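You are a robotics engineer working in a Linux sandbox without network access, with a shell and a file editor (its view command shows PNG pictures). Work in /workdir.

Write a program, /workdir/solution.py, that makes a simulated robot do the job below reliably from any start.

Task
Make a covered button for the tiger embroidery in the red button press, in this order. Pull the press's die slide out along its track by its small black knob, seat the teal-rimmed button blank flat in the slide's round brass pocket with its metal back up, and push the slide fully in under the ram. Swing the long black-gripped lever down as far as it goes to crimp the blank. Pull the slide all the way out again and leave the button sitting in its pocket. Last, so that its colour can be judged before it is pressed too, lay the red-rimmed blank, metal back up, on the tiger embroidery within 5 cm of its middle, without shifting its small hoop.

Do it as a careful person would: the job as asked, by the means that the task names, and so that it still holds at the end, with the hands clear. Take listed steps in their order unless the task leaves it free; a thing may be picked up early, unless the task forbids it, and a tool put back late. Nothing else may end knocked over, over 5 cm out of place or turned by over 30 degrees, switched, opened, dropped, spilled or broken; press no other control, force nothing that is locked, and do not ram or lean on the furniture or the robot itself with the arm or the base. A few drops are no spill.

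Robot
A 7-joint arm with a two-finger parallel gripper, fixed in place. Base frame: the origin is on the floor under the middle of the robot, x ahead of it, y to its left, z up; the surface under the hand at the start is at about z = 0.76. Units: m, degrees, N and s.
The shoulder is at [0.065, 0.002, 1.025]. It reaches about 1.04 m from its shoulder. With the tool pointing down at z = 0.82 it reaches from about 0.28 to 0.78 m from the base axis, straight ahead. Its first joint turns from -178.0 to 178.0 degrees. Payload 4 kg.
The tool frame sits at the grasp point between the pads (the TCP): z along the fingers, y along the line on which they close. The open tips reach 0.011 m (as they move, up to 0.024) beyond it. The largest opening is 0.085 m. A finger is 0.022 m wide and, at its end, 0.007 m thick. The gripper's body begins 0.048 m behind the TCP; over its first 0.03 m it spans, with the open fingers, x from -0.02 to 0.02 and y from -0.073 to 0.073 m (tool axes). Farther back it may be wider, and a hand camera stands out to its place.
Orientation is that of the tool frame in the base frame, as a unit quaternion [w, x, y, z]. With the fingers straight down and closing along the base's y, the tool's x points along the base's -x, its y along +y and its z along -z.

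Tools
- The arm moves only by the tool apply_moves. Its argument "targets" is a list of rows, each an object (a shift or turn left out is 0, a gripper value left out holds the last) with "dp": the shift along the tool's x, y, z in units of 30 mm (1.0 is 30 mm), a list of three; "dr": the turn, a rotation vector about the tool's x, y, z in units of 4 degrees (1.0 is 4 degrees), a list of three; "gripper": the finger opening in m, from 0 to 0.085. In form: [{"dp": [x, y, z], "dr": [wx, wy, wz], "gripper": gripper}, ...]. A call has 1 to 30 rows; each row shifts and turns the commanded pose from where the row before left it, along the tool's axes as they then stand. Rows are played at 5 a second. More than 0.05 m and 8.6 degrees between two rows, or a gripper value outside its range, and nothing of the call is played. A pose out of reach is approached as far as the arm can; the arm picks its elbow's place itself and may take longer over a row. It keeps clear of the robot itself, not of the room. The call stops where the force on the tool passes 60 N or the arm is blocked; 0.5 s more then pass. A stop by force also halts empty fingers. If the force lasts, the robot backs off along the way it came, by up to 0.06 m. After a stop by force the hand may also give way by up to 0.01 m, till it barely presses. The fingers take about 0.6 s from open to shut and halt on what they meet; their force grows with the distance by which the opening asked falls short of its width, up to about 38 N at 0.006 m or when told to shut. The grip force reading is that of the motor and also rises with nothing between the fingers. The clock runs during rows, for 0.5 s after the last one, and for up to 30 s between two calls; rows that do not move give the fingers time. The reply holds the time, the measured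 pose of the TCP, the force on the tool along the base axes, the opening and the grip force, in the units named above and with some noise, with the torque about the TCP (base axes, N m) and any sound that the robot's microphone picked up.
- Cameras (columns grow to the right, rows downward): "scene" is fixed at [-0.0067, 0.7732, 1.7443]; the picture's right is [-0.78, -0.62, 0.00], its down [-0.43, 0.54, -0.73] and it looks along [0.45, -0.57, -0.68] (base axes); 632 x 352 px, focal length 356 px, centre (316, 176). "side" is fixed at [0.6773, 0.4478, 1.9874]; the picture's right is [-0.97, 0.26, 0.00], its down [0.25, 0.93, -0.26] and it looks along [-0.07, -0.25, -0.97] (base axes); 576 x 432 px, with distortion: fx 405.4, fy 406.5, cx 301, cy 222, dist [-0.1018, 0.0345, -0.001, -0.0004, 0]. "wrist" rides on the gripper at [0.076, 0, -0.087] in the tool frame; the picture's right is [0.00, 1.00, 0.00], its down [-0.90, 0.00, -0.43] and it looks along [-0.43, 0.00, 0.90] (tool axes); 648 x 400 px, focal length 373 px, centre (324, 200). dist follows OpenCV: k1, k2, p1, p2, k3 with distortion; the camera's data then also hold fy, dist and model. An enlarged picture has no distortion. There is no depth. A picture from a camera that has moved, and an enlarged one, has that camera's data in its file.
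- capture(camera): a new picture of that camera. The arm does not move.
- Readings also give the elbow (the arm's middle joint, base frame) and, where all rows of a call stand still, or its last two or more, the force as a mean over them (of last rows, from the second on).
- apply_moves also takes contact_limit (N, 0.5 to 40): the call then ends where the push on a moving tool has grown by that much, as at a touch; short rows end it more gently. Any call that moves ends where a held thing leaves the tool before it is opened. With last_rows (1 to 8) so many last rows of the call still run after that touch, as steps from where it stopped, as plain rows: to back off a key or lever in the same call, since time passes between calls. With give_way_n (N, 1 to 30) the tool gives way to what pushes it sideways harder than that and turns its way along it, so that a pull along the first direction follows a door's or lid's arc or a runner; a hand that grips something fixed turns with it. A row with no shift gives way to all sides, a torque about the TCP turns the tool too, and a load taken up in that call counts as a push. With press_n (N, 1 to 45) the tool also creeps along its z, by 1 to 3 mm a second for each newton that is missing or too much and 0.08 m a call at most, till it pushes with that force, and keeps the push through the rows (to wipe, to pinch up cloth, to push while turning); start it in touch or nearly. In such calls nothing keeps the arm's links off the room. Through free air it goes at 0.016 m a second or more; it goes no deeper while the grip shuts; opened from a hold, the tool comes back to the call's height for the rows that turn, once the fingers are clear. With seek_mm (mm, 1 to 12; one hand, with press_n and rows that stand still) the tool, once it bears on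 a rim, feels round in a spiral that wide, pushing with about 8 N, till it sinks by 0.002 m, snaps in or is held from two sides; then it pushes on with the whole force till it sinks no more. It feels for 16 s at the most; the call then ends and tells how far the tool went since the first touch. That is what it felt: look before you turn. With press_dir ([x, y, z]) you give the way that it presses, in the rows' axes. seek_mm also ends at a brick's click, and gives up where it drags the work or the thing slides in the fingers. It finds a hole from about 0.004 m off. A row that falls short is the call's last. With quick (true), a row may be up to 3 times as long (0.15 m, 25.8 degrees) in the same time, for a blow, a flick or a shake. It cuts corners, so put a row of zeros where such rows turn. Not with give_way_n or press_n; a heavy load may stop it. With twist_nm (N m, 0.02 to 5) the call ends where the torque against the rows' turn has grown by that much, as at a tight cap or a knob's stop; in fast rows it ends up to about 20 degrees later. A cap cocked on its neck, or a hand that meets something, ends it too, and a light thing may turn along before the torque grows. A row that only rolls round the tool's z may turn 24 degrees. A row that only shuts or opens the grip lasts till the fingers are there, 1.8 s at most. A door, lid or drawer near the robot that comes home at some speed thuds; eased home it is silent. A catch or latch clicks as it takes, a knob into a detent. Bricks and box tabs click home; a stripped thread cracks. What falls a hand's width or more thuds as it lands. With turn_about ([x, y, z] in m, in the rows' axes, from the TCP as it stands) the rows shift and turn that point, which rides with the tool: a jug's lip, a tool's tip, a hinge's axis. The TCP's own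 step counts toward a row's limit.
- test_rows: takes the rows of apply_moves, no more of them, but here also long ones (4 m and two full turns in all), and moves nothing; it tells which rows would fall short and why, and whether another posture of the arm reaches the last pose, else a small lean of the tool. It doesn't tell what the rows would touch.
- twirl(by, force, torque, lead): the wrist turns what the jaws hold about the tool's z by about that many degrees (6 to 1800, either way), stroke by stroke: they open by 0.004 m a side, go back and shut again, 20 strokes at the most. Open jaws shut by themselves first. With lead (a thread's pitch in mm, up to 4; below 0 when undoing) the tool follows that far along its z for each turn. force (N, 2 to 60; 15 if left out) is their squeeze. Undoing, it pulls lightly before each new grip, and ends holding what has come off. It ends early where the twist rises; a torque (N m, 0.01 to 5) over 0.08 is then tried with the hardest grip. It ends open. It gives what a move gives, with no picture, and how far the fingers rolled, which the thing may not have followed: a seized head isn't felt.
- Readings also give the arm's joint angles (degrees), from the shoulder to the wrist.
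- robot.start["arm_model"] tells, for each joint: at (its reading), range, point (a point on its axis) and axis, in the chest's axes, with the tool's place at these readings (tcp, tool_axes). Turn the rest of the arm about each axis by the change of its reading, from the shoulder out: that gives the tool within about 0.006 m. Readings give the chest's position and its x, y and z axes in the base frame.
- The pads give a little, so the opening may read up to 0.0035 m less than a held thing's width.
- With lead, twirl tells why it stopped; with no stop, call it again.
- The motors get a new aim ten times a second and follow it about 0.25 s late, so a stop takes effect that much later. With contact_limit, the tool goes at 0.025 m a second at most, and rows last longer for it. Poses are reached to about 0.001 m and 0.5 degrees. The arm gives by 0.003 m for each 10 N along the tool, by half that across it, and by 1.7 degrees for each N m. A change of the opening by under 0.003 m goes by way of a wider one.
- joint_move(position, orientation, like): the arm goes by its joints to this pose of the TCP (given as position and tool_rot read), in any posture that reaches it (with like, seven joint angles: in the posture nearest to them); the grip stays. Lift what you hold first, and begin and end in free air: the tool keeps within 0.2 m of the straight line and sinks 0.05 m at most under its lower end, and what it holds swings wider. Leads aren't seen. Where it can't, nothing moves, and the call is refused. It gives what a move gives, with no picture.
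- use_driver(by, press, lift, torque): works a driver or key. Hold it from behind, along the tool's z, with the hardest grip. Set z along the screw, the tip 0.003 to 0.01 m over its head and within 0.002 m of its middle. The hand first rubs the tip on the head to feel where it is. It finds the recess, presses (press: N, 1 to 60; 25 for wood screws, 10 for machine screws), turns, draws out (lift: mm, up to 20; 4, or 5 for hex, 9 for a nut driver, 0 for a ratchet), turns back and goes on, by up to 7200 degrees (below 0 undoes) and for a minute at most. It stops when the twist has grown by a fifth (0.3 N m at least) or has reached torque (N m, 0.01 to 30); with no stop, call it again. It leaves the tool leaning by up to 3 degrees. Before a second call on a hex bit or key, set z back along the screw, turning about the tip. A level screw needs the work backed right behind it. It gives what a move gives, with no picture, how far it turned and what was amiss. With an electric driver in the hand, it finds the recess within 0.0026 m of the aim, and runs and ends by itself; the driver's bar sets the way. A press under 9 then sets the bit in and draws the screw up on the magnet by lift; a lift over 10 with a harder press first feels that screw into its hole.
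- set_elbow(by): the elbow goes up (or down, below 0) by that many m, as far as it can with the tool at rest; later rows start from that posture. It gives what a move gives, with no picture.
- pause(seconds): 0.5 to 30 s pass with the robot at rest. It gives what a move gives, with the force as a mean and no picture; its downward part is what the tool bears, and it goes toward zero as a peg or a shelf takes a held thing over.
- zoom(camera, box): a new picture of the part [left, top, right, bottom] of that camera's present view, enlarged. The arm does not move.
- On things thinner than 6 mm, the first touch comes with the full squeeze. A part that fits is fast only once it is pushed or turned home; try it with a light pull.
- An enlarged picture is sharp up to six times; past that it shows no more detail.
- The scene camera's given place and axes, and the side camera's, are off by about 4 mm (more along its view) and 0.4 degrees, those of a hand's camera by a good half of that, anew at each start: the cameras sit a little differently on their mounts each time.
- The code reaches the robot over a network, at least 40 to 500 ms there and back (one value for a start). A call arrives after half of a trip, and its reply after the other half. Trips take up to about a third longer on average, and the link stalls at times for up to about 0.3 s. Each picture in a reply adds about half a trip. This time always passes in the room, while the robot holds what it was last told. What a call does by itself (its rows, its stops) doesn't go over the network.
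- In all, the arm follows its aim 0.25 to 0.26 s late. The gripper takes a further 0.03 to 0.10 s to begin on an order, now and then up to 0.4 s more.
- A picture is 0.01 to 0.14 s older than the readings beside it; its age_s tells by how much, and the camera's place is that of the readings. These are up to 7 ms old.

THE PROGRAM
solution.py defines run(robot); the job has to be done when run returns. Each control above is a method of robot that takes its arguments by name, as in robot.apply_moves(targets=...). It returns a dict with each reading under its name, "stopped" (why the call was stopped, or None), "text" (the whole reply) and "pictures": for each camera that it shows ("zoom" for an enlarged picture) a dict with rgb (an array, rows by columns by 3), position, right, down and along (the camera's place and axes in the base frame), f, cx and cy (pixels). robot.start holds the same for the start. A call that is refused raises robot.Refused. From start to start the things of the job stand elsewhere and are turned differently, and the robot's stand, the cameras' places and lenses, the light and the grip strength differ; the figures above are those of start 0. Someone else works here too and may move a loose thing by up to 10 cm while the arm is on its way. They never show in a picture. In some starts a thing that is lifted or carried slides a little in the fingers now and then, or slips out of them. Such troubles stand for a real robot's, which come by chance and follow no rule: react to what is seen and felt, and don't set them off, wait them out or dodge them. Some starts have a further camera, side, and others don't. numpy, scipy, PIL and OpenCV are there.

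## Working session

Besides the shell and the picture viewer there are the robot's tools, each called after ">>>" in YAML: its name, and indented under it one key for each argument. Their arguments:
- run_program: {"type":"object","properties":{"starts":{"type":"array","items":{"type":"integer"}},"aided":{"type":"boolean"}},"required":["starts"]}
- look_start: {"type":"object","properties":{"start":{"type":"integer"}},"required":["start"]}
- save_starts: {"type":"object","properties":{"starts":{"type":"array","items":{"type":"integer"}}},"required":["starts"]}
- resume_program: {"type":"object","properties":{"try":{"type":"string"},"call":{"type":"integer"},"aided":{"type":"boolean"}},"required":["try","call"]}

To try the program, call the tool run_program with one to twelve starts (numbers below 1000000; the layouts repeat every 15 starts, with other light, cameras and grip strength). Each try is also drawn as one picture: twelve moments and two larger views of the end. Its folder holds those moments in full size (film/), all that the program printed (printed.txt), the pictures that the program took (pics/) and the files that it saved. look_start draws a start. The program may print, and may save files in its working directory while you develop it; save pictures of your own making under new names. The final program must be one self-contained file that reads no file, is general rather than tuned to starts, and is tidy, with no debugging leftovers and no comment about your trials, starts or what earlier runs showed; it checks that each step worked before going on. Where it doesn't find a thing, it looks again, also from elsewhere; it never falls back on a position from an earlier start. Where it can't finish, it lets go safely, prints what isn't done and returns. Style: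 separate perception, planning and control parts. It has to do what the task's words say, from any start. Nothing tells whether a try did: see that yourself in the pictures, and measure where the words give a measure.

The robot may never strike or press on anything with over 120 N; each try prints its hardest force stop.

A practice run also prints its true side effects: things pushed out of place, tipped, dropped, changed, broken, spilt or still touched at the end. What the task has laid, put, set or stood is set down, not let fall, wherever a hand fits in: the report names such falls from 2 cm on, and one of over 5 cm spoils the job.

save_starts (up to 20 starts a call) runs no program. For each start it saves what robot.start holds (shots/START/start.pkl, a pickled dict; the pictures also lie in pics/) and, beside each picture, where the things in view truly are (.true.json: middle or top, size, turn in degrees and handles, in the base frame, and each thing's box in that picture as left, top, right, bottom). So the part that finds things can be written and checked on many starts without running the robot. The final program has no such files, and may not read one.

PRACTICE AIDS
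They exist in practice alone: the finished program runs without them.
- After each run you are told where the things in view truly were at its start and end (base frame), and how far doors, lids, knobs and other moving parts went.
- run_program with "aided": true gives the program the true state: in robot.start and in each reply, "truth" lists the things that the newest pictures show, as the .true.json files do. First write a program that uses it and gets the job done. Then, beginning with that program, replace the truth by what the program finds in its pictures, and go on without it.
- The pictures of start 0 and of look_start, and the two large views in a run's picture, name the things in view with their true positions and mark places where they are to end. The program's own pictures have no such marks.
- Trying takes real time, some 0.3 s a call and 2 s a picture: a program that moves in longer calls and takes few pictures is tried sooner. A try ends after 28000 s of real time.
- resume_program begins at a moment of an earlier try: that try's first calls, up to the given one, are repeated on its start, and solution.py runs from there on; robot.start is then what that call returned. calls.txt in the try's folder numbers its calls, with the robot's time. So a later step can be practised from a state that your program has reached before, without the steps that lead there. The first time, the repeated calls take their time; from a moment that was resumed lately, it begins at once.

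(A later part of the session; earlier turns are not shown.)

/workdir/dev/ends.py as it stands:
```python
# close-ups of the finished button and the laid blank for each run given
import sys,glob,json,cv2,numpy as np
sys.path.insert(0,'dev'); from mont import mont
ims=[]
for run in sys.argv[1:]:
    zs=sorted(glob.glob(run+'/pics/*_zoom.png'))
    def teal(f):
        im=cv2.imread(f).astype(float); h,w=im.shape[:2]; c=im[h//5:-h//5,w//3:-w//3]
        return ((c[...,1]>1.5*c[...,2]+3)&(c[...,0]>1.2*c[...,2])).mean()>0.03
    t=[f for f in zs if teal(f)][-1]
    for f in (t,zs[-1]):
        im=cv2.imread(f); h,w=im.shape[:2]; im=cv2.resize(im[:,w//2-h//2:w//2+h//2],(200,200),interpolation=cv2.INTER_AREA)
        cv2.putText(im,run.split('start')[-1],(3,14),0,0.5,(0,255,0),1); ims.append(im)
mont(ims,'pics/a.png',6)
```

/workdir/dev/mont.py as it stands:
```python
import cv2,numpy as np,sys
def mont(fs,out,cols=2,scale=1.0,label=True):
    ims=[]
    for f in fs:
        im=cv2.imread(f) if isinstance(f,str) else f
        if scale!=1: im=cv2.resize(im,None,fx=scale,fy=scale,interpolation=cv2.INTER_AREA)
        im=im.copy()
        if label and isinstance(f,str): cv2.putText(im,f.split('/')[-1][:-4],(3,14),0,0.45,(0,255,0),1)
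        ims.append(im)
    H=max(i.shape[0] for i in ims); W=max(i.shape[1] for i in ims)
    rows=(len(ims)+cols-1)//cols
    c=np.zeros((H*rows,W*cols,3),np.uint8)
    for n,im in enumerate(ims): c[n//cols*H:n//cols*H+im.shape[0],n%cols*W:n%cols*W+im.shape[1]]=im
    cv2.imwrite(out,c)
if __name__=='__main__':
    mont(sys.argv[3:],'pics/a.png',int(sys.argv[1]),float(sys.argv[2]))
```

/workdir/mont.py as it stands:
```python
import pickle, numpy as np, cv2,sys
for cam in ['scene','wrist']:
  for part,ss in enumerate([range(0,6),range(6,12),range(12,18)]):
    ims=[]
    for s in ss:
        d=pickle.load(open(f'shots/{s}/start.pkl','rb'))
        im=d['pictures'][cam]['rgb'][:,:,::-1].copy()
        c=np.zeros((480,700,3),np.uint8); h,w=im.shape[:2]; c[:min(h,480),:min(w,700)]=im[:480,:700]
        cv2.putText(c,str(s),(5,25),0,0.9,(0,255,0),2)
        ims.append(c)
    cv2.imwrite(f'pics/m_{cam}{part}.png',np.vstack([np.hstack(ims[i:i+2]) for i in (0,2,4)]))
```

>>> run_program:
  starts: [6000,6001,6002,6003,6004,6005,424251,424252,424253,424254,424255,424256]

```text
start 6000: the program ran to its end; ended at 258 s after 141 calls; force stops 0; side effects: none; picture: runs/043_start6000/film.png
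truly, at the start (base frame, m): die slide middle [0.849, 0.01, 0.78], slid to 0.0 (shut 0.0, open 0.08); button blank middle [0.306, 0.126, 0.767], turned 133.0 degrees; press die top [0.86, 0.01, 0.784], turned -90.0 degrees; press lever middle [0.887, -0.024, 0.984], turned to -0.0 degrees (shut 0.0, open 90.0); button blank middle [0.365, 0.408, 0.767], turned 71.0 degrees; tiger embroidery hoop middle [0.613, 0.565, 0.767], turned 10.0 degrees; winder crank middle [0.534, -0.03, 0.823], turned to 0.0 degrees (shut 0.0, open 360.0); winder chuck middle [0.565, 0.07, 0.806], turned to 0.0 degrees (shut 0.0, open 360.0); floss cone middle [0.565, 0.18, 0.824], turned -90.0 degrees
truly, at the end (base frame, m): die slide middle [0.769, 0.01, 0.78], slid to 0.08 (shut 0.0, open 0.08); button blank middle [0.779, 0.009, 0.793], turned -96.0 degrees; press die top [0.78, 0.01, 0.784], turned -90.0 degrees; press lever middle [0.887, -0.024, 0.984], turned to -0.0 degrees (shut 0.0, open 90.0); button blank middle [0.633, 0.555, 0.779], turned -72.0 degrees; tiger embroidery hoop middle [0.613, 0.565, 0.767], turned 10.0 degrees; parked thread middle [0.584, 0.54, 0.776]; parked thread middle [0.582, 0.535, 0.773]; parked thread middle [0.573, 0.537, 0.773]; parked thread middle [0.57, 0.539, 0.773]; parked thread middle [0.569, 0.553, 0.772]; linen cloth middle [0.586, 0.532, 0.764]; parked thread middle [0.667, 0.537, 0.772]; parked thread middle [0.669, 0.539, 0.772]; parked thread middle [0.669, 0.541, 0.772]; parked thread middle [0.628, 0.599, 0.772]
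truly, parts that move: die slide slides from 0 (shut) to 80 (open) mm: 0 at the start, 0 to 80 on the way, 80 at the end; press lever turns from 0 (shut) to 90 (open) degrees: -0 at the start, -0 to 84.5 on the way, -0 at the end; winder crank turns from 0 (shut) to 360 (open) degrees: 0 at the start, 0 to 0 on the way, 0 at the end; winder chuck turns from 0 (shut) to 360 (open) degrees: 0 at the start, 0 to 0 on the way, 0 at the end; press ram slides from -1 (shut) to 31 (open) mm: 0 at the start, 0 to 28.1 on the way, 0 at the end; bobbin box lid turns from 0 (shut) to 100 (open) degrees: -0 at the start, -0 to -0 on the way, -0 at the end; practice hoop screw turns from -360 (shut) to 0 (open) degrees: 0 at the start, 0 to 0 on the way, 0 at the end; needle tin lid turns from 0 (shut) to 120 (open) degrees: -0 at the start, -0 to -0 on the way, -0 at the end
Done: find the press.
Done: pull the slide out.
Done: seat the teal blank in the pocket.
Done: push the slide in.
Done: crimp the blank.
Done: pull the slide out again.
Done: lay the red blank on the embroidery.

start 6001: the program ran to its end; ended at 290 s after 161 calls; force stops 0; side effects: none; picture: runs/043_start6001/film.png
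truly, at the start (base frame, m): die slide middle [0.799, -0.19, 0.78], slid to 0.0 (shut 0.0, open 0.08); button blank middle [0.354, -0.164, 0.767], turned -90.0 degrees; press die top [0.81, -0.19, 0.784], turned -90.0 degrees; press lever middle [0.837, -0.224, 0.984], turned to -0.0 degrees (shut 0.0, open 90.0); button blank middle [0.394, 0.126, 0.767], turned -161.0 degrees; tiger embroidery hoop middle [0.614, 0.551, 0.767], turned -90.0 degrees; floss cone middle [0.515, -0.02, 0.824], turned -90.0 degrees
truly, at the end (base frame, m): die slide middle [0.719, -0.19, 0.78], slid to 0.08 (shut 0.0, open 0.08); button blank middle [0.731, -0.19, 0.793], turned 26.0 degrees; press die top [0.73, -0.19, 0.784], turned -90.0 degrees; press lever middle [0.837, -0.224, 0.984], turned to -0.0 degrees (shut 0.0, open 90.0); button blank middle [0.602, 0.531, 0.779], turned 76.0 degrees; tiger embroidery hoop middle [0.614, 0.551, 0.767], turned -90.0 degrees; parked thread middle [0.579, 0.5, 0.772]; parked thread middle [0.577, 0.503, 0.772]; parked thread middle [0.581, 0.5, 0.772]; parked thread middle [0.645, 0.531, 0.772]; parked thread middle [0.644, 0.517, 0.77]; parked thread middle [0.656, 0.509, 0.769]; parked thread middle [0.594, 0.584, 0.776]; parked thread middle [0.554, 0.568, 0.771]; parked thread middle [0.657, 0.558, 0.772]; parked thread middle [0.589, 0.587, 0.773]
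truly, parts that move: die slide slides from 0 (shut) to 80 (open) mm: 0 at the start, 0 to 80 on the way, 80 at the end; press lever turns from 0 (shut) to 90 (open) degrees: -0 at the start, -0 to 84.6 on the way, -0 at the end; press ram slides from -1 (shut) to 31 (open) mm: 0 at the start, 0 to 28.2 on the way, 0 at the end; winder crank turns from 0 (shut) to 360 (open) degrees: 0 at the start, 0 to 0 on the way, 0 at the end; winder chuck turns from 0 (shut) to 360 (open) degrees: 0 at the start, 0 to 0 on the way, 0 at the end; practice hoop screw turns from -360 (shut) to 0 (open) degrees: 0 at the start, 0 to 0 on the way, 0 at the end
Done: find the press.
Done: pull the slide out.
Done: seat the teal blank in the pocket.
Done: push the slide in.
Done: crimp the blank.
Done: pull the slide out again.
Setback (lay the red blank on the embroidery): the red blank is no longer where it was.
Done: lay the red blank on the embroidery.

start 6002: the program ran to its end; ended at 301 s after 149 calls; force stops 0; side effects: none; picture: runs/043_start6002/film.png
truly, at the start (base frame, m): die slide middle [0.849, 0.01, 0.78], slid to 0.0 (shut 0.0, open 0.08); button blank middle [0.338, 0.043, 0.767], turned -32.0 degrees; press die top [0.86, 0.01, 0.784], turned -90.0 degrees; press lever middle [0.887, -0.024, 0.984], turned to -0.0 degrees (shut 0.0, open 90.0); button blank middle [0.342, 0.348, 0.767], turned 7.0 degrees; tiger embroidery hoop middle [0.563, 0.591, 0.767], turned 91.0 degrees; winder crank middle [0.534, -0.03, 0.823], turned to 0.0 degrees (shut 0.0, open 360.0); winder chuck middle [0.565, 0.07, 0.806], turned to 0.0 degrees (shut 0.0, open 360.0); floss cone middle [0.565, 0.18, 0.824], turned -90.0 degrees
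truly, at the end (base frame, m): die slide middle [0.769, 0.01, 0.78], slid to 0.08 (shut 0.0, open 0.08); button blank middle [0.779, 0.01, 0.793], turned -168.0 degrees; press die top [0.78, 0.01, 0.784], turned -90.0 degrees; press lever middle [0.887, -0.024, 0.984], turned to -0.0 degrees (shut 0.0, open 90.0); button blank middle [0.573, 0.606, 0.779], turned -134.0 degrees; tiger embroidery hoop middle [0.563, 0.591, 0.767], turned 91.0 degrees; parked thread middle [0.582, 0.545, 0.773]; parked thread middle [0.568, 0.546, 0.772]; parked thread middle [0.585, 0.547, 0.773]; parked thread middle [0.588, 0.556, 0.773]; parked thread middle [0.521, 0.581, 0.773]; parked thread middle [0.52, 0.581, 0.772]; hoop thumb screw middle [0.506, 0.566, 0.769], turned to -0.0 degrees (shut -360.0, open 360.0); linen cloth middle [0.591, 0.559, 0.764]; parked thread middle [0.531, 0.611, 0.772]; parked thread middle [0.623, 0.576, 0.771]
truly, parts that move: die slide slides from 0 (shut) to 80 (open) mm: 0 at the start, 0 to 80 on the way, 80 at the end; press lever turns from 0 (shut) to 90 (open) degrees: -0 at the start, -0 to 84.5 on the way, -0 at the end; winder crank turns from 0 (shut) to 360 (open) degrees: 0 at the start, 0 to 0 on the way, 0 at the end; winder chuck turns from 0 (shut) to 360 (open) degrees: 0 at the start, 0 to 0 on the way, 0 at the end; press ram slides from -1 (shut) to 31 (open) mm: 0 at the start, 0 to 28.2 on the way, 0 at the end; bobbin box lid turns from 0 (shut) to 100 (open) degrees: -0 at the start, -0 to -0 on the way, -0 at the end; hoop thumb screw turns from -360 (shut) to 360 (open) degrees: -0 at the start, -0 to -0 on the way, -0 at the end
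Done: find the press.
Done: pull the slide out.
Done: seat the teal blank in the pocket.
Done: push the slide in.
Done: crimp the blank.
Done: pull the slide out again.
Done: lay the red blank on the embroidery.

start 6003: the program ran to its end; ended at 295 s after 148 calls; force stops 0; side effects: none; picture: runs/043_start6003/film.png
truly, at the start (base frame, m): die slide middle [0.466, -0.735, 0.78], slid to 0.0 (shut 0.0, open 0.08); button blank middle [0.14, -0.305, 0.767], turned 88.0 degrees; press die top [0.474, -0.742, 0.784], turned -135.0 degrees; press lever middle [0.469, -0.785, 0.984], turned to -0.0 degrees (shut 0.0, open 90.0); button blank middle [0.322, -0.309, 0.767], turned -68.0 degrees; tiger embroidery hoop middle [0.687, 0.019, 0.767], turned 12.0 degrees
truly, at the end (base frame, m): die slide middle [0.41, -0.678, 0.78], slid to 0.08 (shut 0.0, open 0.08); button blank middle [0.417, -0.686, 0.793], turned -36.0 degrees; press die top [0.417, -0.686, 0.784], turned -135.0 degrees; press lever middle [0.469, -0.785, 0.984], turned to -0.0 degrees (shut 0.0, open 90.0); button blank middle [0.706, 0.011, 0.779], turned 77.0 degrees; tiger embroidery hoop middle [0.687, 0.019, 0.767], turned 12.0 degrees; parked thread middle [0.645, -0.009, 0.773]; parked thread middle [0.658, -0.013, 0.773]; parked thread middle [0.648, -0.01, 0.772]; parked thread middle [0.644, 0.004, 0.772]; parked thread middle [0.684, -0.043, 0.771]; linen cloth middle [0.661, -0.015, 0.764]; parked thread middle [0.672, 0.059, 0.772]; parked thread middle [0.672, 0.059, 0.771]; parked thread middle [0.703, 0.053, 0.772]; hoop thumb screw middle [0.652, 0.069, 0.769], turned to -0.0 degrees (shut -360.0, open 360.0)
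truly, parts that move: die slide slides from 0 (shut) to 80 (open) mm: 0 at the start, 0 to 80 on the way, 80 at the end; press lever turns from 0 (shut) to 90 (open) degrees: -0 at the start, -0 to 84.5 on the way, -0 at the end; hoop thumb screw turns from -360 (shut) to 360 (open) degrees: -0 at the start, -0 to -0 on the way, -0 at the end; practice hoop screw turns from -360 (shut) to 0 (open) degrees: 0 at the start, 0 to 0 on the way, 0 at the end; winder crank turns from 0 (shut) to 360 (open) degrees: 0 at the start, 0 to 0 on the way, 0 at the end; winder chuck turns from 0 (shut) to 360 (open) degrees: 0 at the start, 0 to 0 on the way, 0 at the end; press ram slides from -1 (shut) to 31 (open) mm: 0 at the start, 0 to 28.2 on the way, 0 at the end; bobbin box lid turns from 0 (shut) to 100 (open) degrees: -0 at the start, -0 to -0 on the way, -0 at the end
Done: find the press.
Done: pull the slide out.
Done: seat the teal blank in the pocket.
Done: push the slide in.
Done: crimp the blank.
Done: pull the slide out again.
Done: lay the red blank on the embroidery.

start 6004: the program ran to its end; ended at 244 s after 142 calls; force stops 0; side effects: none; picture: runs/043_start6004/film.png
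truly, at the start (base frame, m): die slide middle [0.799, -0.14, 0.78], slid to 0.0 (shut 0.0, open 0.08); button blank middle [0.314, -0.012, 0.767], turned 82.0 degrees; press die top [0.81, -0.14, 0.784], turned -90.0 degrees; press lever middle [0.837, -0.174, 0.984], turned to -0.0 degrees (shut 0.0, open 90.0); button blank middle [0.368, 0.261, 0.767], turned -75.0 degrees; tiger embroidery hoop middle [0.538, 0.439, 0.767], turned 5.0 degrees; floss cone middle [0.515, 0.03, 0.824], turned -90.0 degrees; practice hoop middle [0.54, 0.202, 0.765], turned -70.0 degrees
truly, at the end (base frame, m): die slide middle [0.719, -0.14, 0.78], slid to 0.08 (shut 0.0, open 0.08); button blank middle [0.729, -0.141, 0.793], turned -45.0 degrees; press die top [0.73, -0.14, 0.784], turned -90.0 degrees; press lever middle [0.837, -0.174, 0.984], turned to -0.0 degrees (shut 0.0, open 90.0); button blank middle [0.562, 0.426, 0.779], turned 133.0 degrees; tiger embroidery hoop middle [0.538, 0.439, 0.767], turned 5.0 degrees; parked thread middle [0.506, 0.416, 0.776]; parked thread middle [0.505, 0.411, 0.773]; parked thread middle [0.49, 0.423, 0.774]; parked thread middle [0.495, 0.415, 0.772]; parked thread middle [0.493, 0.431, 0.772]; linen cloth middle [0.507, 0.409, 0.764]; parked thread middle [0.588, 0.407, 0.772]; parked thread middle [0.591, 0.409, 0.772]; parked thread middle [0.591, 0.411, 0.772]; parked thread middle [0.556, 0.472, 0.772]
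truly, parts that move: die slide slides from 0 (shut) to 80 (open) mm: 0 at the start, 0 to 80 on the way, 80 at the end; press lever turns from 0 (shut) to 90 (open) degrees: -0 at the start, -0 to 84.6 on the way, -0 at the end; practice hoop screw turns from -360 (shut) to 0 (open) degrees: 0 at the start, 0 to 0 on the way, 0 at the end; winder chuck turns from 0 (shut) to 360 (open) degrees: 0 at the start, 0 to 0 on the way, 0 at the end; hoop thumb screw turns from -360 (shut) to 360 (open) degrees: -0 at the start, -0 to -0 on the way, -0 at the end; press ram slides from -1 (shut) to 31 (open) mm: 0 at the start, 0 to 28.2 on the way, 0 at the end; winder crank turns from 0 (shut) to 360 (open) degrees: 0 at the start, 0 to 0 on the way, 0 at the end; bobbin box lid turns from 0 (shut) to 100 (open) degrees: -0 at the start, -0 to -0 on the way, -0 at the end
Done: find the press.
Done: pull the slide out.
Done: seat the teal blank in the pocket.
Done: push the slide in.
Done: crimp the blank.
Done: pull the slide out again.
Done: lay the red blank on the embroidery.

start 6005: the program ran to its end; ended at 242 s after 145 calls; force stops 0; side effects: none; picture: runs/043_start6005/film.png
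truly, at the start (base frame, m): die slide middle [0.849, 0.01, 0.78], slid to 0.0 (shut 0.0, open 0.08); button blank middle [0.507, 0.059, 0.767], turned 66.0 degrees; press die top [0.86, 0.01, 0.784], turned -90.0 degrees; press lever middle [0.887, -0.024, 0.984], turned to -0.0 degrees (shut 0.0, open 90.0); button blank middle [0.357, 0.324, 0.767], turned -7.0 degrees; tiger embroidery hoop middle [0.528, 0.566, 0.767], turned -16.0 degrees; floss cone middle [0.565, 0.18, 0.824], turned -90.0 degrees; winder chuck middle [0.565, 0.07, 0.806], turned to 0.0 degrees (shut 0.0, open 360.0); winder crank middle [0.534, -0.03, 0.823], turned to 0.0 degrees (shut 0.0, open 360.0); practice hoop middle [0.59, 0.352, 0.765], turned -70.0 degrees
truly, at the end (base frame, m): die slide middle [0.769, 0.01, 0.78], slid to 0.08 (shut 0.0, open 0.08); button blank middle [0.78, 0.01, 0.793], turned 64.0 degrees; press die top [0.78, 0.01, 0.784], turned -90.0 degrees; press lever middle [0.887, -0.024, 0.984], turned to -0.0 degrees (shut 0.0, open 90.0); button blank middle [0.541, 0.549, 0.779], turned -154.0 degrees; tiger embroidery hoop middle [0.528, 0.566, 0.767], turned -16.0 degrees; parked thread middle [0.49, 0.556, 0.776]; parked thread middle [0.495, 0.513, 0.771]; parked thread middle [0.487, 0.552, 0.773]; parked thread middle [0.479, 0.558, 0.773]; parked thread middle [0.564, 0.518, 0.772]; parked thread middle [0.478, 0.561, 0.773]; parked thread middle [0.567, 0.519, 0.772]; parked thread middle [0.568, 0.52, 0.772]; parked thread middle [0.483, 0.575, 0.772]; linen cloth middle [0.489, 0.548, 0.764]
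truly, parts that move: die slide slides from 0 (shut) to 80 (open) mm: 0 at the start, 0 to 80 on the way, 80 at the end; press lever turns from 0 (shut) to 90 (open) degrees: -0 at the start, -0 to 84.5 on the way, -0 at the end; winder chuck turns from 0 (shut) to 360 (open) degrees: 0 at the start, 0 to 0 on the way, 0 at the end; winder crank turns from 0 (shut) to 360 (open) degrees: 0 at the start, 0 to 0 on the way, 0 at the end; press ram slides from -1 (shut) to 31 (open) mm: 0 at the start, 0 to 28.2 on the way, 0 at the end; bobbin box lid turns from 0 (shut) to 100 (open) degrees: -0 at the start, -0 to -0 on the way, -0 at the end
Done: find the press.
Done: pull the slide out.
Done: seat the teal blank in the pocket.
Done: push the slide in.
Done: crimp the blank.
Done: pull the slide out again.
Done: lay the red blank on the embroidery.

start 424251: the program ran to its end; ended at 272 s after 140 calls; force stops 0; side effects: none; picture: runs/043_start424251/film.png
truly, at the start (base frame, m): die slide middle [0.849, -0.09, 0.78], slid to 0.0 (shut 0.0, open 0.08); button blank middle [0.361, 0.039, 0.767], turned -89.0 degrees; press die top [0.86, -0.09, 0.784], turned -90.0 degrees; press lever middle [0.887, -0.124, 0.984], turned to -0.0 degrees (shut 0.0, open 90.0); button blank middle [0.372, 0.329, 0.767], turned -1.0 degrees; tiger embroidery hoop middle [0.57, 0.492, 0.767], turned 156.0 degrees; floss cone middle [0.565, 0.08, 0.824], turned -90.0 degrees
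truly, at the end (base frame, m): die slide middle [0.769, -0.09, 0.78], slid to 0.08 (shut 0.0, open 0.08); button blank middle [0.779, -0.089, 0.793], turned 173.0 degrees; press die top [0.78, -0.09, 0.784], turned -90.0 degrees; press lever middle [0.887, -0.124, 0.984], turned to -0.0 degrees (shut 0.0, open 90.0); button blank middle [0.559, 0.509, 0.779], turned -153.0 degrees; tiger embroidery hoop middle [0.57, 0.492, 0.767], turned 156.0 degrees; parked thread middle [0.559, 0.45, 0.773]; parked thread middle [0.56, 0.45, 0.773]; parked thread middle [0.538, 0.472, 0.772]; hoop thumb screw middle [0.569, 0.43, 0.769], turned to 0.0 degrees (shut -360.0, open 360.0); parked thread middle [0.526, 0.478, 0.77]; parked thread middle [0.515, 0.471, 0.769]; parked thread middle [0.608, 0.497, 0.776]; parked thread middle [0.613, 0.477, 0.772]; parked thread middle [0.62, 0.489, 0.773]; parked thread middle [0.612, 0.5, 0.773]
truly, parts that move: die slide slides from 0 (shut) to 80 (open) mm: 0 at the start, 0 to 80 on the way, 80 at the end; press lever turns from 0 (shut) to 90 (open) degrees: -0 at the start, -0 to 84.6 on the way, -0 at the end; press ram slides from -1 (shut) to 31 (open) mm: 0 at the start, 0 to 28.2 on the way, 0 at the end; winder chuck turns from 0 (shut) to 360 (open) degrees: 0 at the start, 0 to 0 on the way, 0 at the end; winder crank turns from 0 (shut) to 360 (open) degrees: 0 at the start, 0 to 0 on the way, 0 at the end; hoop thumb screw turns from -360 (shut) to 360 (open) degrees: 0 at the start, 0 to 0 on the way, 0 at the end; practice hoop screw turns from -360 (shut) to 0 (open) degrees: 0 at the start, 0 to 0 on the way, 0 at the end
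Done: find the press.
Done: pull the slide out.
Done: seat the teal blank in the pocket.
Done: push the slide in.
Done: crimp the blank.
Done: pull the slide out again.
Done: lay the red blank on the embroidery.

start 424252: the program ran to its end; ended at 268 s after 145 calls; force stops 0; side effects: none; picture: runs/043_start424252/film.png
truly, at the start (base frame, m): die slide middle [0.502, -0.699, 0.78], slid to 0.0 (shut 0.0, open 0.08); button blank middle [0.212, -0.226, 0.767], turned -99.0 degrees; press die top [0.509, -0.707, 0.784], turned -135.0 degrees; press lever middle [0.504, -0.75, 0.984], turned to -0.0 degrees (shut 0.0, open 90.0); button blank middle [0.421, -0.052, 0.767], turned 124.0 degrees; tiger embroidery hoop middle [0.689, -0.114, 0.767], turned 173.0 degrees; floss cone middle [0.421, -0.378, 0.824], turned -135.0 degrees; winder chuck middle [0.343, -0.456, 0.806], turned to 0.0 degrees (shut 0.0, open 360.0)
truly, at the end (base frame, m): die slide middle [0.445, -0.643, 0.78], slid to 0.08 (shut 0.0, open 0.08); button blank middle [0.453, -0.65, 0.793], turned 109.0 degrees; press die top [0.453, -0.65, 0.784], turned -135.0 degrees; press lever middle [0.504, -0.75, 0.984], turned to -0.0 degrees (shut 0.0, open 90.0); button blank middle [0.673, -0.099, 0.779], turned -28.0 degrees; tiger embroidery hoop middle [0.689, -0.114, 0.767], turned 173.0 degrees; parked thread middle [0.664, -0.142, 0.772]; parked thread middle [0.651, -0.139, 0.77]; parked thread middle [0.642, -0.15, 0.769]; parked thread middle [0.643, -0.074, 0.772]; parked thread middle [0.643, -0.075, 0.772]; parked thread middle [0.646, -0.072, 0.772]; parked thread middle [0.692, -0.158, 0.772]; parked thread middle [0.694, -0.158, 0.772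]; parked thread middle [0.725, -0.098, 0.776]; parked thread middle [0.727, -0.094, 0.773]
truly, parts that move: die slide slides from 0 (shut) to 80 (open) mm: 0 at the start, 0 to 80 on the way, 80 at the end; press lever turns from 0 (shut) to 90 (open) degrees: -0 at the start, -0 to 84.5 on the way, -0 at the end; winder chuck turns from 0 (shut) to 360 (open) degrees: 0 at the start, 0 to 0 on the way, 0 at the end; press ram slides from -1 (shut) to 31 (open) mm: 0 at the start, 0 to 28.2 on the way, -0 at the end; winder crank turns from 0 (shut) to 360 (open) degrees: 0 at the start, 0 to 0 on the way, 0 at the end; bobbin box lid turns from 0 (shut) to 100 (open) degrees: -0 at the start, -0 to -0 on the way, -0 at the end; hoop thumb screw turns from -360 (shut) to 360 (open) degrees: 0 at the start, 0 to 0 on the way, 0 at the end
Done: find the press.
Done: pull the slide out.
Done: seat the teal blank in the pocket.
Done: push the slide in.
Done: crimp the blank.
Done: pull the slide out again.
Done: lay the red blank on the embroidery.

start 424253: the program ran to its end; ended at 266 s after 158 calls; force stops 0; side effects: none; picture: runs/043_start424253/film.png
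truly, at the start (base frame, m): die slide middle [0.799, -0.14, 0.78], slid to 0.0 (shut 0.0, open 0.08); button blank middle [0.452, -0.037, 0.767], turned -135.0 degrees; press die top [0.81, -0.14, 0.784], turned -90.0 degrees; press lever middle [0.837, -0.174, 0.984], turned to -0.0 degrees (shut 0.0, open 90.0); button blank middle [0.417, 0.065, 0.767], turned -62.0 degrees; tiger embroidery hoop middle [0.605, 0.412, 0.767], turned -79.0 degrees; winder crank middle [0.484, -0.18, 0.823], turned to 0.0 degrees (shut 0.0, open 360.0); winder chuck middle [0.515, -0.08, 0.806], turned to 0.0 degrees (shut 0.0, open 360.0)
truly, at the end (base frame, m): die slide middle [0.719, -0.14, 0.78], slid to 0.08 (shut 0.0, open 0.08); button blank middle [0.729, -0.14, 0.793], turned 117.0 degrees; press die top [0.73, -0.14, 0.784], turned -90.0 degrees; press lever middle [0.837, -0.174, 0.984], turned to -0.0 degrees (shut 0.0, open 90.0); button blank middle [0.594, 0.387, 0.779], turned 72.0 degrees; tiger embroidery hoop middle [0.605, 0.412, 0.767], turned -79.0 degrees; parked thread middle [0.581, 0.355, 0.772]; parked thread middle [0.579, 0.358, 0.772]; parked thread middle [0.583, 0.355, 0.772]; parked thread middle [0.579, 0.44, 0.776]; parked thread middle [0.544, 0.417, 0.771]; parked thread middle [0.64, 0.397, 0.772]; parked thread middle [0.642, 0.383, 0.77]; parked thread middle [0.574, 0.442, 0.773]; parked thread middle [0.654, 0.378, 0.769]; parked thread middle [0.577, 0.451, 0.772]
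truly, parts that move: die slide slides from 0 (shut) to 80 (open) mm: 0 at the start, 0 to 80 on the way, 80 at the end; press lever turns from 0 (shut) to 90 (open) degrees: -0 at the start, -0 to 84.6 on the way, -0 at the end; winder crank turns from 0 (shut) to 360 (open) degrees: 0 at the start, 0 to 0 on the way, 0 at the end; winder chuck turns from 0 (shut) to 360 (open) degrees: 0 at the start, 0 to 0 on the way, 0 at the end; press ram slides from -1 (shut) to 31 (open) mm: 0 at the start, 0 to 28.2 on the way, 0 at the end; practice hoop screw turns from -360 (shut) to 0 (open) degrees: 0 at the start, 0 to 0 on the way, 0 at the end; hoop thumb screw turns from -360 (shut) to 360 (open) degrees: -0 at the start, -0 to -0 on the way, -0 at the end; needle tin lid turns from 0 (shut) to 120 (open) degrees: -0 at the start, -0 to -0 on the way, -0 at the end
Done: find the press.
Done: pull the slide out.
Setback (seat the teal blank in the pocket): the fingers missed the teal blank.
Done: seat the teal blank in the pocket.
Done: push the slide in.
Done: crimp the blank.
Done: pull the slide out again.
Done: lay the red blank on the embroidery.

start 424254: the program ran to its end; ended at 289 s after 170 calls; force stops 0; side effects: none; picture: runs/043_start424254/film.png
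truly, at the start (base frame, m): die slide middle [0.849, 0.01, 0.78], slid to 0.0 (shut 0.0, open 0.08); button blank middle [0.473, 0.033, 0.767], turned -132.0 degrees; press die top [0.86, 0.01, 0.784], turned -90.0 degrees; press lever middle [0.887, -0.024, 0.984], turned to -0.0 degrees (shut 0.0, open 90.0); button blank middle [0.421, 0.3, 0.767], turned -4.0 degrees; tiger embroidery hoop middle [0.651, 0.576, 0.767], turned -37.0 degrees; winder crank middle [0.534, -0.03, 0.823], turned to 0.0 degrees (shut 0.0, open 360.0); winder chuck middle [0.565, 0.07, 0.806], turned to 0.0 degrees (shut 0.0, open 360.0)
truly, at the end (base frame, m): die slide middle [0.769, 0.01, 0.78], slid to 0.08 (shut 0.0, open 0.08); button blank middle [0.78, 0.01, 0.793], turned 81.0 degrees; press die top [0.78, 0.01, 0.784], turned -90.0 degrees; press lever middle [0.887, -0.024, 0.984], turned to -0.0 degrees (shut 0.0, open 90.0); button blank middle [0.656, 0.549, 0.779], turned -149.0 degrees; tiger embroidery hoop middle [0.651, 0.576, 0.767], turned -37.0 degrees; parked thread middle [0.602, 0.538, 0.771]; parked thread middle [0.668, 0.518, 0.772]; parked thread middle [0.672, 0.518, 0.772]; parked thread middle [0.673, 0.519, 0.772]; parked thread middle [0.613, 0.58, 0.776]; parked thread middle [0.608, 0.577, 0.773]; parked thread middle [0.603, 0.586, 0.773]; parked thread middle [0.603, 0.589, 0.773]; linen cloth middle [0.609, 0.573, 0.764]; parked thread middle [0.612, 0.599, 0.772]
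truly, parts that move: die slide slides from 0 (shut) to 80 (open) mm: 0 at the start, 0 to 80 on the way, 80 at the end; press lever turns from 0 (shut) to 90 (open) degrees: -0 at the start, -0 to 84.6 on the way, -0 at the end; winder crank turns from 0 (shut) to 360 (open) degrees: 0 at the start, 0 to 0 on the way, 0 at the end; winder chuck turns from 0 (shut) to 360 (open) degrees: 0 at the start, 0 to 0 on the way, 0 at the end; press ram slides from -1 (shut) to 31 (open) mm: 0 at the start, 0 to 28.2 on the way, 0 at the end; bobbin box lid turns from 0 (shut) to 100 (open) degrees: -0 at the start, -0 to -0 on the way, -0 at the end; needle tin lid turns from 0 (shut) to 120 (open) degrees: -0 at the start, -0 to -0 on the way, -0 at the end
Done: find the press.
Done: pull the slide out.
Setback (seat the teal blank in the pocket): the arm was stopped (stopped in row 19: the held thing left the tool; the commanded pose is now the measured one).
Done: seat the teal blank in the pocket.
Done: push the slide in.
Done: crimp the blank.
Done: pull the slide out again.
Done: lay the red blank on the embroidery.

start 424255: the program ran to its end; ended at 283 s after 158 calls; force stops 0; side effects: none; picture: runs/043_start424255/film.png
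truly, at the start (base frame, m): die slide middle [0.799, -0.14, 0.78], slid to 0.0 (shut 0.0, open 0.08); button blank middle [0.332, -0.119, 0.767], turned 79.0 degrees; press die top [0.81, -0.14, 0.784], turned -90.0 degrees; press lever middle [0.837, -0.174, 0.984], turned to -0.0 degrees (shut 0.0, open 90.0); button blank middle [0.324, 0.165, 0.767], turned 104.0 degrees; tiger embroidery hoop middle [0.533, 0.398, 0.767], turned -4.0 degrees; parked thread middle [0.485, 0.383, 0.773]; linen cloth middle [0.499, 0.373, 0.764]; practice hoop middle [0.54, 0.202, 0.765], turned -70.0 degrees; hoop thumb screw middle [0.513, 0.457, 0.769], turned to -0.0 degrees (shut -360.0, open 360.0); floss cone middle [0.515, 0.03, 0.824], turned -90.0 degrees
truly, at the end (base frame, m): die slide middle [0.719, -0.14, 0.78], slid to 0.08 (shut 0.0, open 0.08); button blank middle [0.73, -0.141, 0.793], turned -45.0 degrees; press die top [0.73, -0.14, 0.784], turned -90.0 degrees; press lever middle [0.837, -0.174, 0.984], turned to -0.0 degrees (shut 0.0, open 90.0); button blank middle [0.547, 0.381, 0.779], turned 22.0 degrees; tiger embroidery hoop middle [0.533, 0.398, 0.767], turned -4.0 degrees; parked thread middle [0.499, 0.38, 0.776]; parked thread middle [0.512, 0.34, 0.771]; parked thread middle [0.496, 0.376, 0.773]; parked thread middle [0.488, 0.38, 0.773]; parked thread middle [0.485, 0.383, 0.773]; parked thread middle [0.488, 0.396, 0.772]; parked thread middle [0.579, 0.358, 0.772]; linen cloth middle [0.499, 0.373, 0.764]; parked thread middle [0.582, 0.36, 0.772]; parked thread middle [0.582, 0.362, 0.772]
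truly, parts that move: die slide slides from 0 (shut) to 80 (open) mm: 0 at the start, 0 to 80 on the way, 80 at the end; press lever turns from 0 (shut) to 90 (open) degrees: -0 at the start, -0 to 84.5 on the way, -0 at the end; hoop thumb screw turns from -360 (shut) to 360 (open) degrees: -0 at the start, -0 to -0 on the way, -0 at the end; press ram slides from -1 (shut) to 31 (open) mm: 0 at the start, 0 to 28.2 on the way, 0 at the end; winder chuck turns from 0 (shut) to 360 (open) degrees: 0 at the start, 0 to 0 on the way, 0 at the end; winder crank turns from 0 (shut) to 360 (open) degrees: 0 at the start, 0 to 0 on the way, 0 at the end; bobbin box lid turns from 0 (shut) to 100 (open) degrees: -0 at the start, -0 to -0 on the way, -0 at the end
Done: find the press.
Done: pull the slide out.
Setback (seat the teal blank in the pocket): the arm was stopped (stopped in row 5: the held thing left the tool; the commanded pose is now the measured one).
Done: seat the teal blank in the pocket.
Done: push the slide in.
Done: crimp the blank.
Done: pull the slide out again.
Done: lay the red blank on the embroidery.

start 424256: the program ran to its end; ended at 221 s after 134 calls; force stops 0; side effects: none; picture: runs/043_start424256/film.png
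truly, at the start (base frame, m): die slide middle [0.799, -0.19, 0.78], slid to 0.0 (shut 0.0, open 0.08); button blank middle [0.361, -0.117, 0.767], turned -6.0 degrees; press die top [0.81, -0.19, 0.784], turned -90.0 degrees; press lever middle [0.837, -0.224, 0.984], turned to -0.0 degrees (shut 0.0, open 90.0); button blank middle [0.307, 0.118, 0.767], turned -28.0 degrees; tiger embroidery hoop middle [0.614, 0.551, 0.767], turned -90.0 degrees; practice hoop middle [0.54, 0.152, 0.765], turned -70.0 degrees
truly, at the end (base frame, m): die slide middle [0.719, -0.19, 0.78], slid to 0.08 (shut 0.0, open 0.08); button blank middle [0.729, -0.19, 0.793], turned -78.0 degrees; press die top [0.73, -0.19, 0.784], turned -90.0 degrees; press lever middle [0.837, -0.224, 0.984], turned to -0.0 degrees (shut 0.0, open 90.0); button blank middle [0.603, 0.534, 0.779], turned -104.0 degrees; tiger embroidery hoop middle [0.614, 0.551, 0.767], turned -90.0 degrees; parked thread middle [0.579, 0.5, 0.772]; parked thread middle [0.577, 0.503, 0.772]; parked thread middle [0.581, 0.5, 0.772]; parked thread middle [0.644, 0.517, 0.77]; parked thread middle [0.645, 0.531, 0.772]; parked thread middle [0.656, 0.509, 0.769]; parked thread middle [0.594, 0.584, 0.776]; parked thread middle [0.657, 0.558, 0.772]; parked thread middle [0.657, 0.558, 0.771]; parked thread middle [0.554, 0.568, 0.771]
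truly, parts that move: die slide slides from 0 (shut) to 80 (open) mm: 0 at the start, 0 to 80 on the way, 80 at the end; press lever turns from 0 (shut) to 90 (open) degrees: -0 at the start, -0 to 84.6 on the way, -0 at the end; press ram slides from -1 (shut) to 31 (open) mm: 0 at the start, 0 to 28.2 on the way, 0 at the end; winder chuck turns from 0 (shut) to 360 (open) degrees: 0 at the start, 0 to 0 on the way, 0 at the end; winder crank turns from 0 (shut) to 360 (open) degrees: 0 at the start, 0 to 0 on the way, 0 at the end; bobbin box lid turns from 0 (shut) to 100 (open) degrees: -0 at the start, -0 to -0 on the way, -0 at the end
Done: find the press.
Done: pull the slide out.
Done: seat the teal blank in the pocket.
Done: push the slide in.
Done: crimp the blank.
Done: pull the slide out again.
Done: lay the red blank on the embroidery.
```

```bash
cd /workdir; python3 dev/ends.py runs/043_start*; cp pics/a.png pics/b.png; A=runs/043_start424253/pics; B=runs/043_start6001/pics; ls $A/*.png | xargs -n1 basename | sed 's/.png//' | tr '\n' ' '; python3 dev/mont.py 6 0.42 $(ls $A/*.png | awk -F/ '{n=substr($NF,1,3)+0} n>=34 && n<=80' | head -12) $(ls $B/*.png | tail -15 | head -6); md5sum solution.py runs/043_start6000/solution.py
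```

```text
000_scene 000_side 000_wrist 003_wrist 005_wrist 006_zoom 008_zoom 010_wrist 014_wrist 016_wrist 019_wrist 021_wrist 038_wrist 043_wrist 044_zoom 049_zoom 063_wrist 064_zoom 067_wrist 068_zoom 071_zoom 081_zoom 086_wrist 087_zoom 089_zoom 091_zoom 099_zoom 116_wrist 153_wrist 154_zoom 159_wrist 160_zoom 163_zoom 170_zoom 175_wrist 177_zoom 179_zoom 181_zoom 185_zoom 187_wrist 9ee1e14247f101724da7b12b679a3f13  solution.py
9ee1e14247f101724da7b12b679a3f13  runs/043_start6000/solution.py
```

View /workdir/pics/b.png

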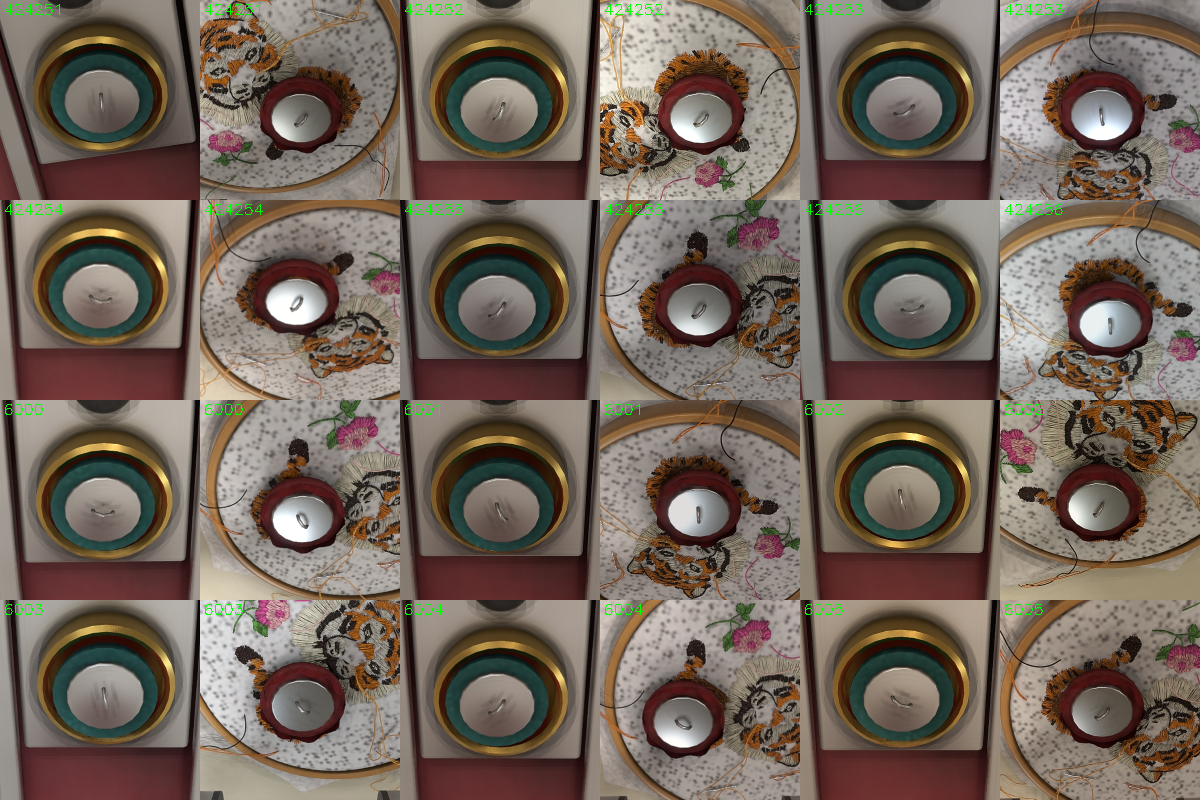

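View /workdir/pics/a.png

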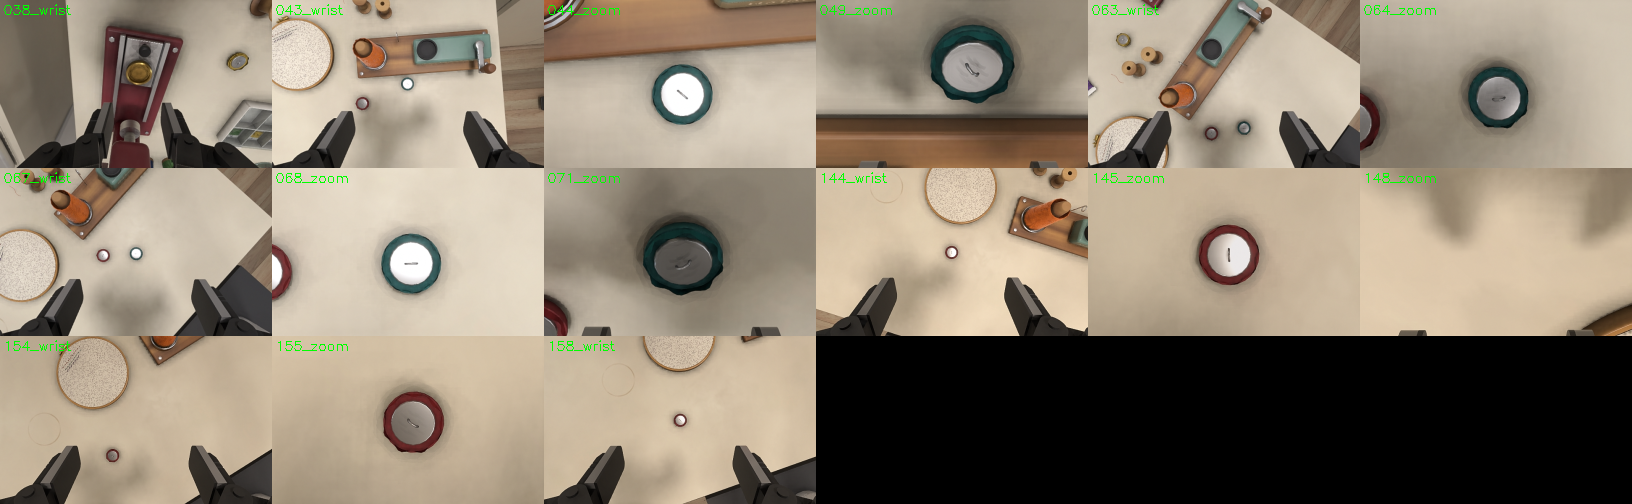

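>>> run_program:
  starts: [90012,90013,90014]

```text
start 90012: the program ran to its end; ended at 272 s after 149 calls; force stops 0; side effects: none; picture: runs/044_start90012/film.png
truly, at the start (base frame, m): die slide middle [0.799, -0.14, 0.78], slid to 0.0 (shut 0.0, open 0.08); button blank middle [0.271, -0.037, 0.767], turned -136.0 degrees; press die top [0.81, -0.14, 0.784], turned -90.0 degrees; press lever middle [0.837, -0.174, 0.984], turned to -0.0 degrees (shut 0.0, open 90.0); button blank middle [0.382, 0.188, 0.767], turned 10.0 degrees; tiger embroidery hoop middle [0.56, 0.431, 0.767], turned -132.0 degrees; floss cone middle [0.515, 0.03, 0.824], turned -90.0 degrees
truly, at the end (base frame, m): die slide middle [0.719, -0.14, 0.78], slid to 0.08 (shut 0.0, open 0.08); button blank middle [0.73, -0.14, 0.793], turned 75.0 degrees; press die top [0.73, -0.14, 0.784], turned -90.0 degrees; press lever middle [0.837, -0.174, 0.984], turned to -0.0 degrees (shut 0.0, open 90.0); button blank middle [0.538, 0.423, 0.779], turned -125.0 degrees; tiger embroidery hoop middle [0.56, 0.431, 0.767], turned -132.0 degrees; parked thread middle [0.569, 0.394, 0.772]; parked thread middle [0.56, 0.385, 0.77]; parked thread middle [0.5, 0.416, 0.772]; parked thread middle [0.501, 0.415, 0.772]; parked thread middle [0.501, 0.42, 0.772]; parked thread middle [0.563, 0.372, 0.769]; parked thread middle [0.597, 0.407, 0.774]; parked thread middle [0.597, 0.408, 0.773]; parked thread middle [0.565, 0.474, 0.773]; hoop thumb screw middle [0.619, 0.41, 0.769], turned to -0.0 degrees (shut -360.0, open 360.0)
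truly, parts that move: die slide slides from 0 (shut) to 80 (open) mm: 0 at the start, 0 to 80 on the way, 80 at the end; press lever turns from 0 (shut) to 90 (open) degrees: -0 at the start, -0 to 84.5 on the way, -0 at the end; press ram slides from -1 (shut) to 31 (open) mm: 0 at the start, 0 to 28.1 on the way, 0 at the end; winder chuck turns from 0 (shut) to 360 (open) degrees: 0 at the start, 0 to 0 on the way, 0 at the end; winder crank turns from 0 (shut) to 360 (open) degrees: 0 at the start, 0 to 0 on the way, 0 at the end; bobbin box lid turns from 0 (shut) to 100 (open) degrees: -0 at the start, -0 to -0 on the way, -0 at the end; hoop thumb screw turns from -360 (shut) to 360 (open) degrees: -0 at the start, -0 to -0 on the way, -0 at the end; needle tin lid turns from 0 (shut) to 120 (open) degrees: -0 at the start, -0 to -0 on the way, -0 at the end
Done: find the press.
Done: pull the slide out.
Done: seat the teal blank in the pocket.
Done: push the slide in.
Done: crimp the blank.
Done: pull the slide out again.
Done: lay the red blank on the embroidery.

start 90013: the program ran to its end; ended at 246 s after 145 calls; force stops 0; side effects: none; picture: runs/044_start90013/film.png
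truly, at the start (base frame, m): die slide middle [0.849, 0.01, 0.78], slid to 0.0 (shut 0.0, open 0.08); button blank middle [0.36, 0.03, 0.767], turned -46.0 degrees; press die top [0.86, 0.01, 0.784], turned -90.0 degrees; press lever middle [0.887, -0.024, 0.984], turned to -0.0 degrees (shut 0.0, open 90.0); button blank middle [0.369, 0.284, 0.767], turned -68.0 degrees; tiger embroidery hoop middle [0.529, 0.604, 0.767], turned -170.0 degrees; floss cone middle [0.565, 0.18, 0.824], turned -90.0 degrees
truly, at the end (base frame, m): die slide middle [0.769, 0.01, 0.78], slid to 0.08 (shut 0.0, open 0.08); button blank middle [0.78, 0.011, 0.793], turned 154.0 degrees; press die top [0.78, 0.01, 0.784], turned -90.0 degrees; press lever middle [0.887, -0.024, 0.984], turned to -0.0 degrees (shut 0.0, open 90.0); button blank middle [0.51, 0.617, 0.779], turned 143.0 degrees; tiger embroidery hoop middle [0.529, 0.604, 0.767], turned -170.0 degrees; parked thread middle [0.545, 0.563, 0.774]; parked thread middle [0.515, 0.569, 0.772]; parked thread middle [0.544, 0.563, 0.773]; parked thread middle [0.501, 0.568, 0.77]; parked thread middle [0.495, 0.555, 0.769]; hoop thumb screw middle [0.563, 0.552, 0.769], turned to -0.0 degrees (shut -360.0, open 360.0); parked thread middle [0.558, 0.63, 0.776]; parked thread middle [0.573, 0.617, 0.772]; parked thread middle [0.559, 0.635, 0.773]; parked thread middle [0.473, 0.629, 0.772]
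truly, parts that move: die slide slides from 0 (shut) to 80 (open) mm: 0 at the start, 0 to 80 on the way, 80 at the end; press lever turns from 0 (shut) to 90 (open) degrees: -0 at the start, -0 to 84.5 on the way, -0 at the end; press ram slides from -1 (shut) to 31 (open) mm: 0 at the start, 0 to 28.2 on the way, 0 at the end; winder chuck turns from 0 (shut) to 360 (open) degrees: 0 at the start, 0 to 0 on the way, 0 at the end; winder crank turns from 0 (shut) to 360 (open) degrees: 0 at the start, 0 to 0 on the way, 0 at the end; bobbin box lid turns from 0 (shut) to 100 (open) degrees: -0 at the start, -0 to -0 on the way, -0 at the end; hoop thumb screw turns from -360 (shut) to 360 (open) degrees: -0 at the start, -0 to -0 on the way, -0 at the end
Done: find the press.
Done: pull the slide out.
Done: seat the teal blank in the pocket.
Done: push the slide in.
Done: crimp the blank.
Done: pull the slide out again.
Done: lay the red blank on the embroidery.

start 90014: the program ran to its end; ended at 240 s after 149 calls; force stops 0; side effects: none; picture: runs/044_start90014/film.png
truly, at the start (base frame, m): die slide middle [0.502, -0.699, 0.78], slid to 0.0 (shut 0.0, open 0.08); button blank middle [0.155, -0.319, 0.767], turned 166.0 degrees; press die top [0.509, -0.707, 0.784], turned -135.0 degrees; press lever middle [0.504, -0.75, 0.984], turned to -0.0 degrees (shut 0.0, open 90.0); button blank middle [0.388, -0.106, 0.767], turned -27.0 degrees; tiger embroidery hoop middle [0.769, 0.166, 0.767], turned -139.0 degrees
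truly, at the end (base frame, m): die slide middle [0.445, -0.643, 0.78], slid to 0.08 (shut 0.0, open 0.08); button blank middle [0.453, -0.649, 0.793], turned 4.0 degrees; press die top [0.453, -0.65, 0.784], turned -135.0 degrees; press lever middle [0.504, -0.75, 0.984], turned to -0.0 degrees (shut 0.0, open 90.0); button blank middle [0.749, 0.162, 0.779], turned -146.0 degrees; tiger embroidery hoop middle [0.769, 0.166, 0.767], turned -139.0 degrees; parked thread middle [0.708, 0.158, 0.772]; parked thread middle [0.709, 0.161, 0.772]; parked thread middle [0.709, 0.157, 0.772]; parked thread middle [0.774, 0.128, 0.772]; parked thread middle [0.763, 0.12, 0.77]; parked thread middle [0.765, 0.106, 0.769]; parked thread middle [0.781, 0.202, 0.776]; parked thread middle [0.802, 0.138, 0.772]; parked thread middle [0.802, 0.138, 0.771]; parked thread middle [0.779, 0.207, 0.773]
truly, parts that move: die slide slides from 0 (shut) to 80 (open) mm: 0 at the start, 0 to 80 on the way, 80 at the end; press lever turns from 0 (shut) to 90 (open) degrees: -0 at the start, -0 to 84.6 on the way, -0 at the end; press ram slides from -1 (shut) to 31 (open) mm: 0 at the start, 0 to 28.2 on the way, 0 at the end; winder chuck turns from 0 (shut) to 360 (open) degrees: 0 at the start, 0 to 0 on the way, 0 at the end; winder crank turns from 0 (shut) to 360 (open) degrees: 0 at the start, 0 to 0 on the way, 0 at the end
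Done: find the press.
Done: pull the slide out.
Done: seat the teal blank in the pocket.
Done: push the slide in.
Done: crimp the blank.
Done: pull the slide out again.
Done: lay the red blank on the embroidery.
```

```bash
cd /workdir; python3 dev/ends.py runs/044_start*; md5sum solution.py runs/044_start90014/solution.py; tail -18 solution.py
```

```text
9ee1e14247f101724da7b12b679a3f13  solution.py
9ee1e14247f101724da7b12b679a3f13  runs/044_start90014/solution.py


def run(robot):
    job = Job(robot)
    steps = job.steps()
    while steps and job.setbacks < MOST_SETBACKS:
        name, step = steps[0]
        try:
            step()
            print(f"Done: {name}.")
            steps, job.setbacks = steps[1:], 0
        except JobError as error:
            print(f"Setback ({name}): {error}.")
            job.setbacks += 1
            job.let_go()
    job.stand_back()
    for name, _ in steps:
        print(f"Not done: {name}.")
```

View /workdir/pics/a.png

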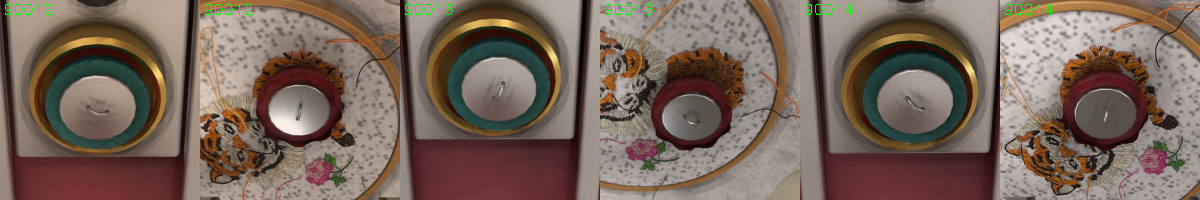

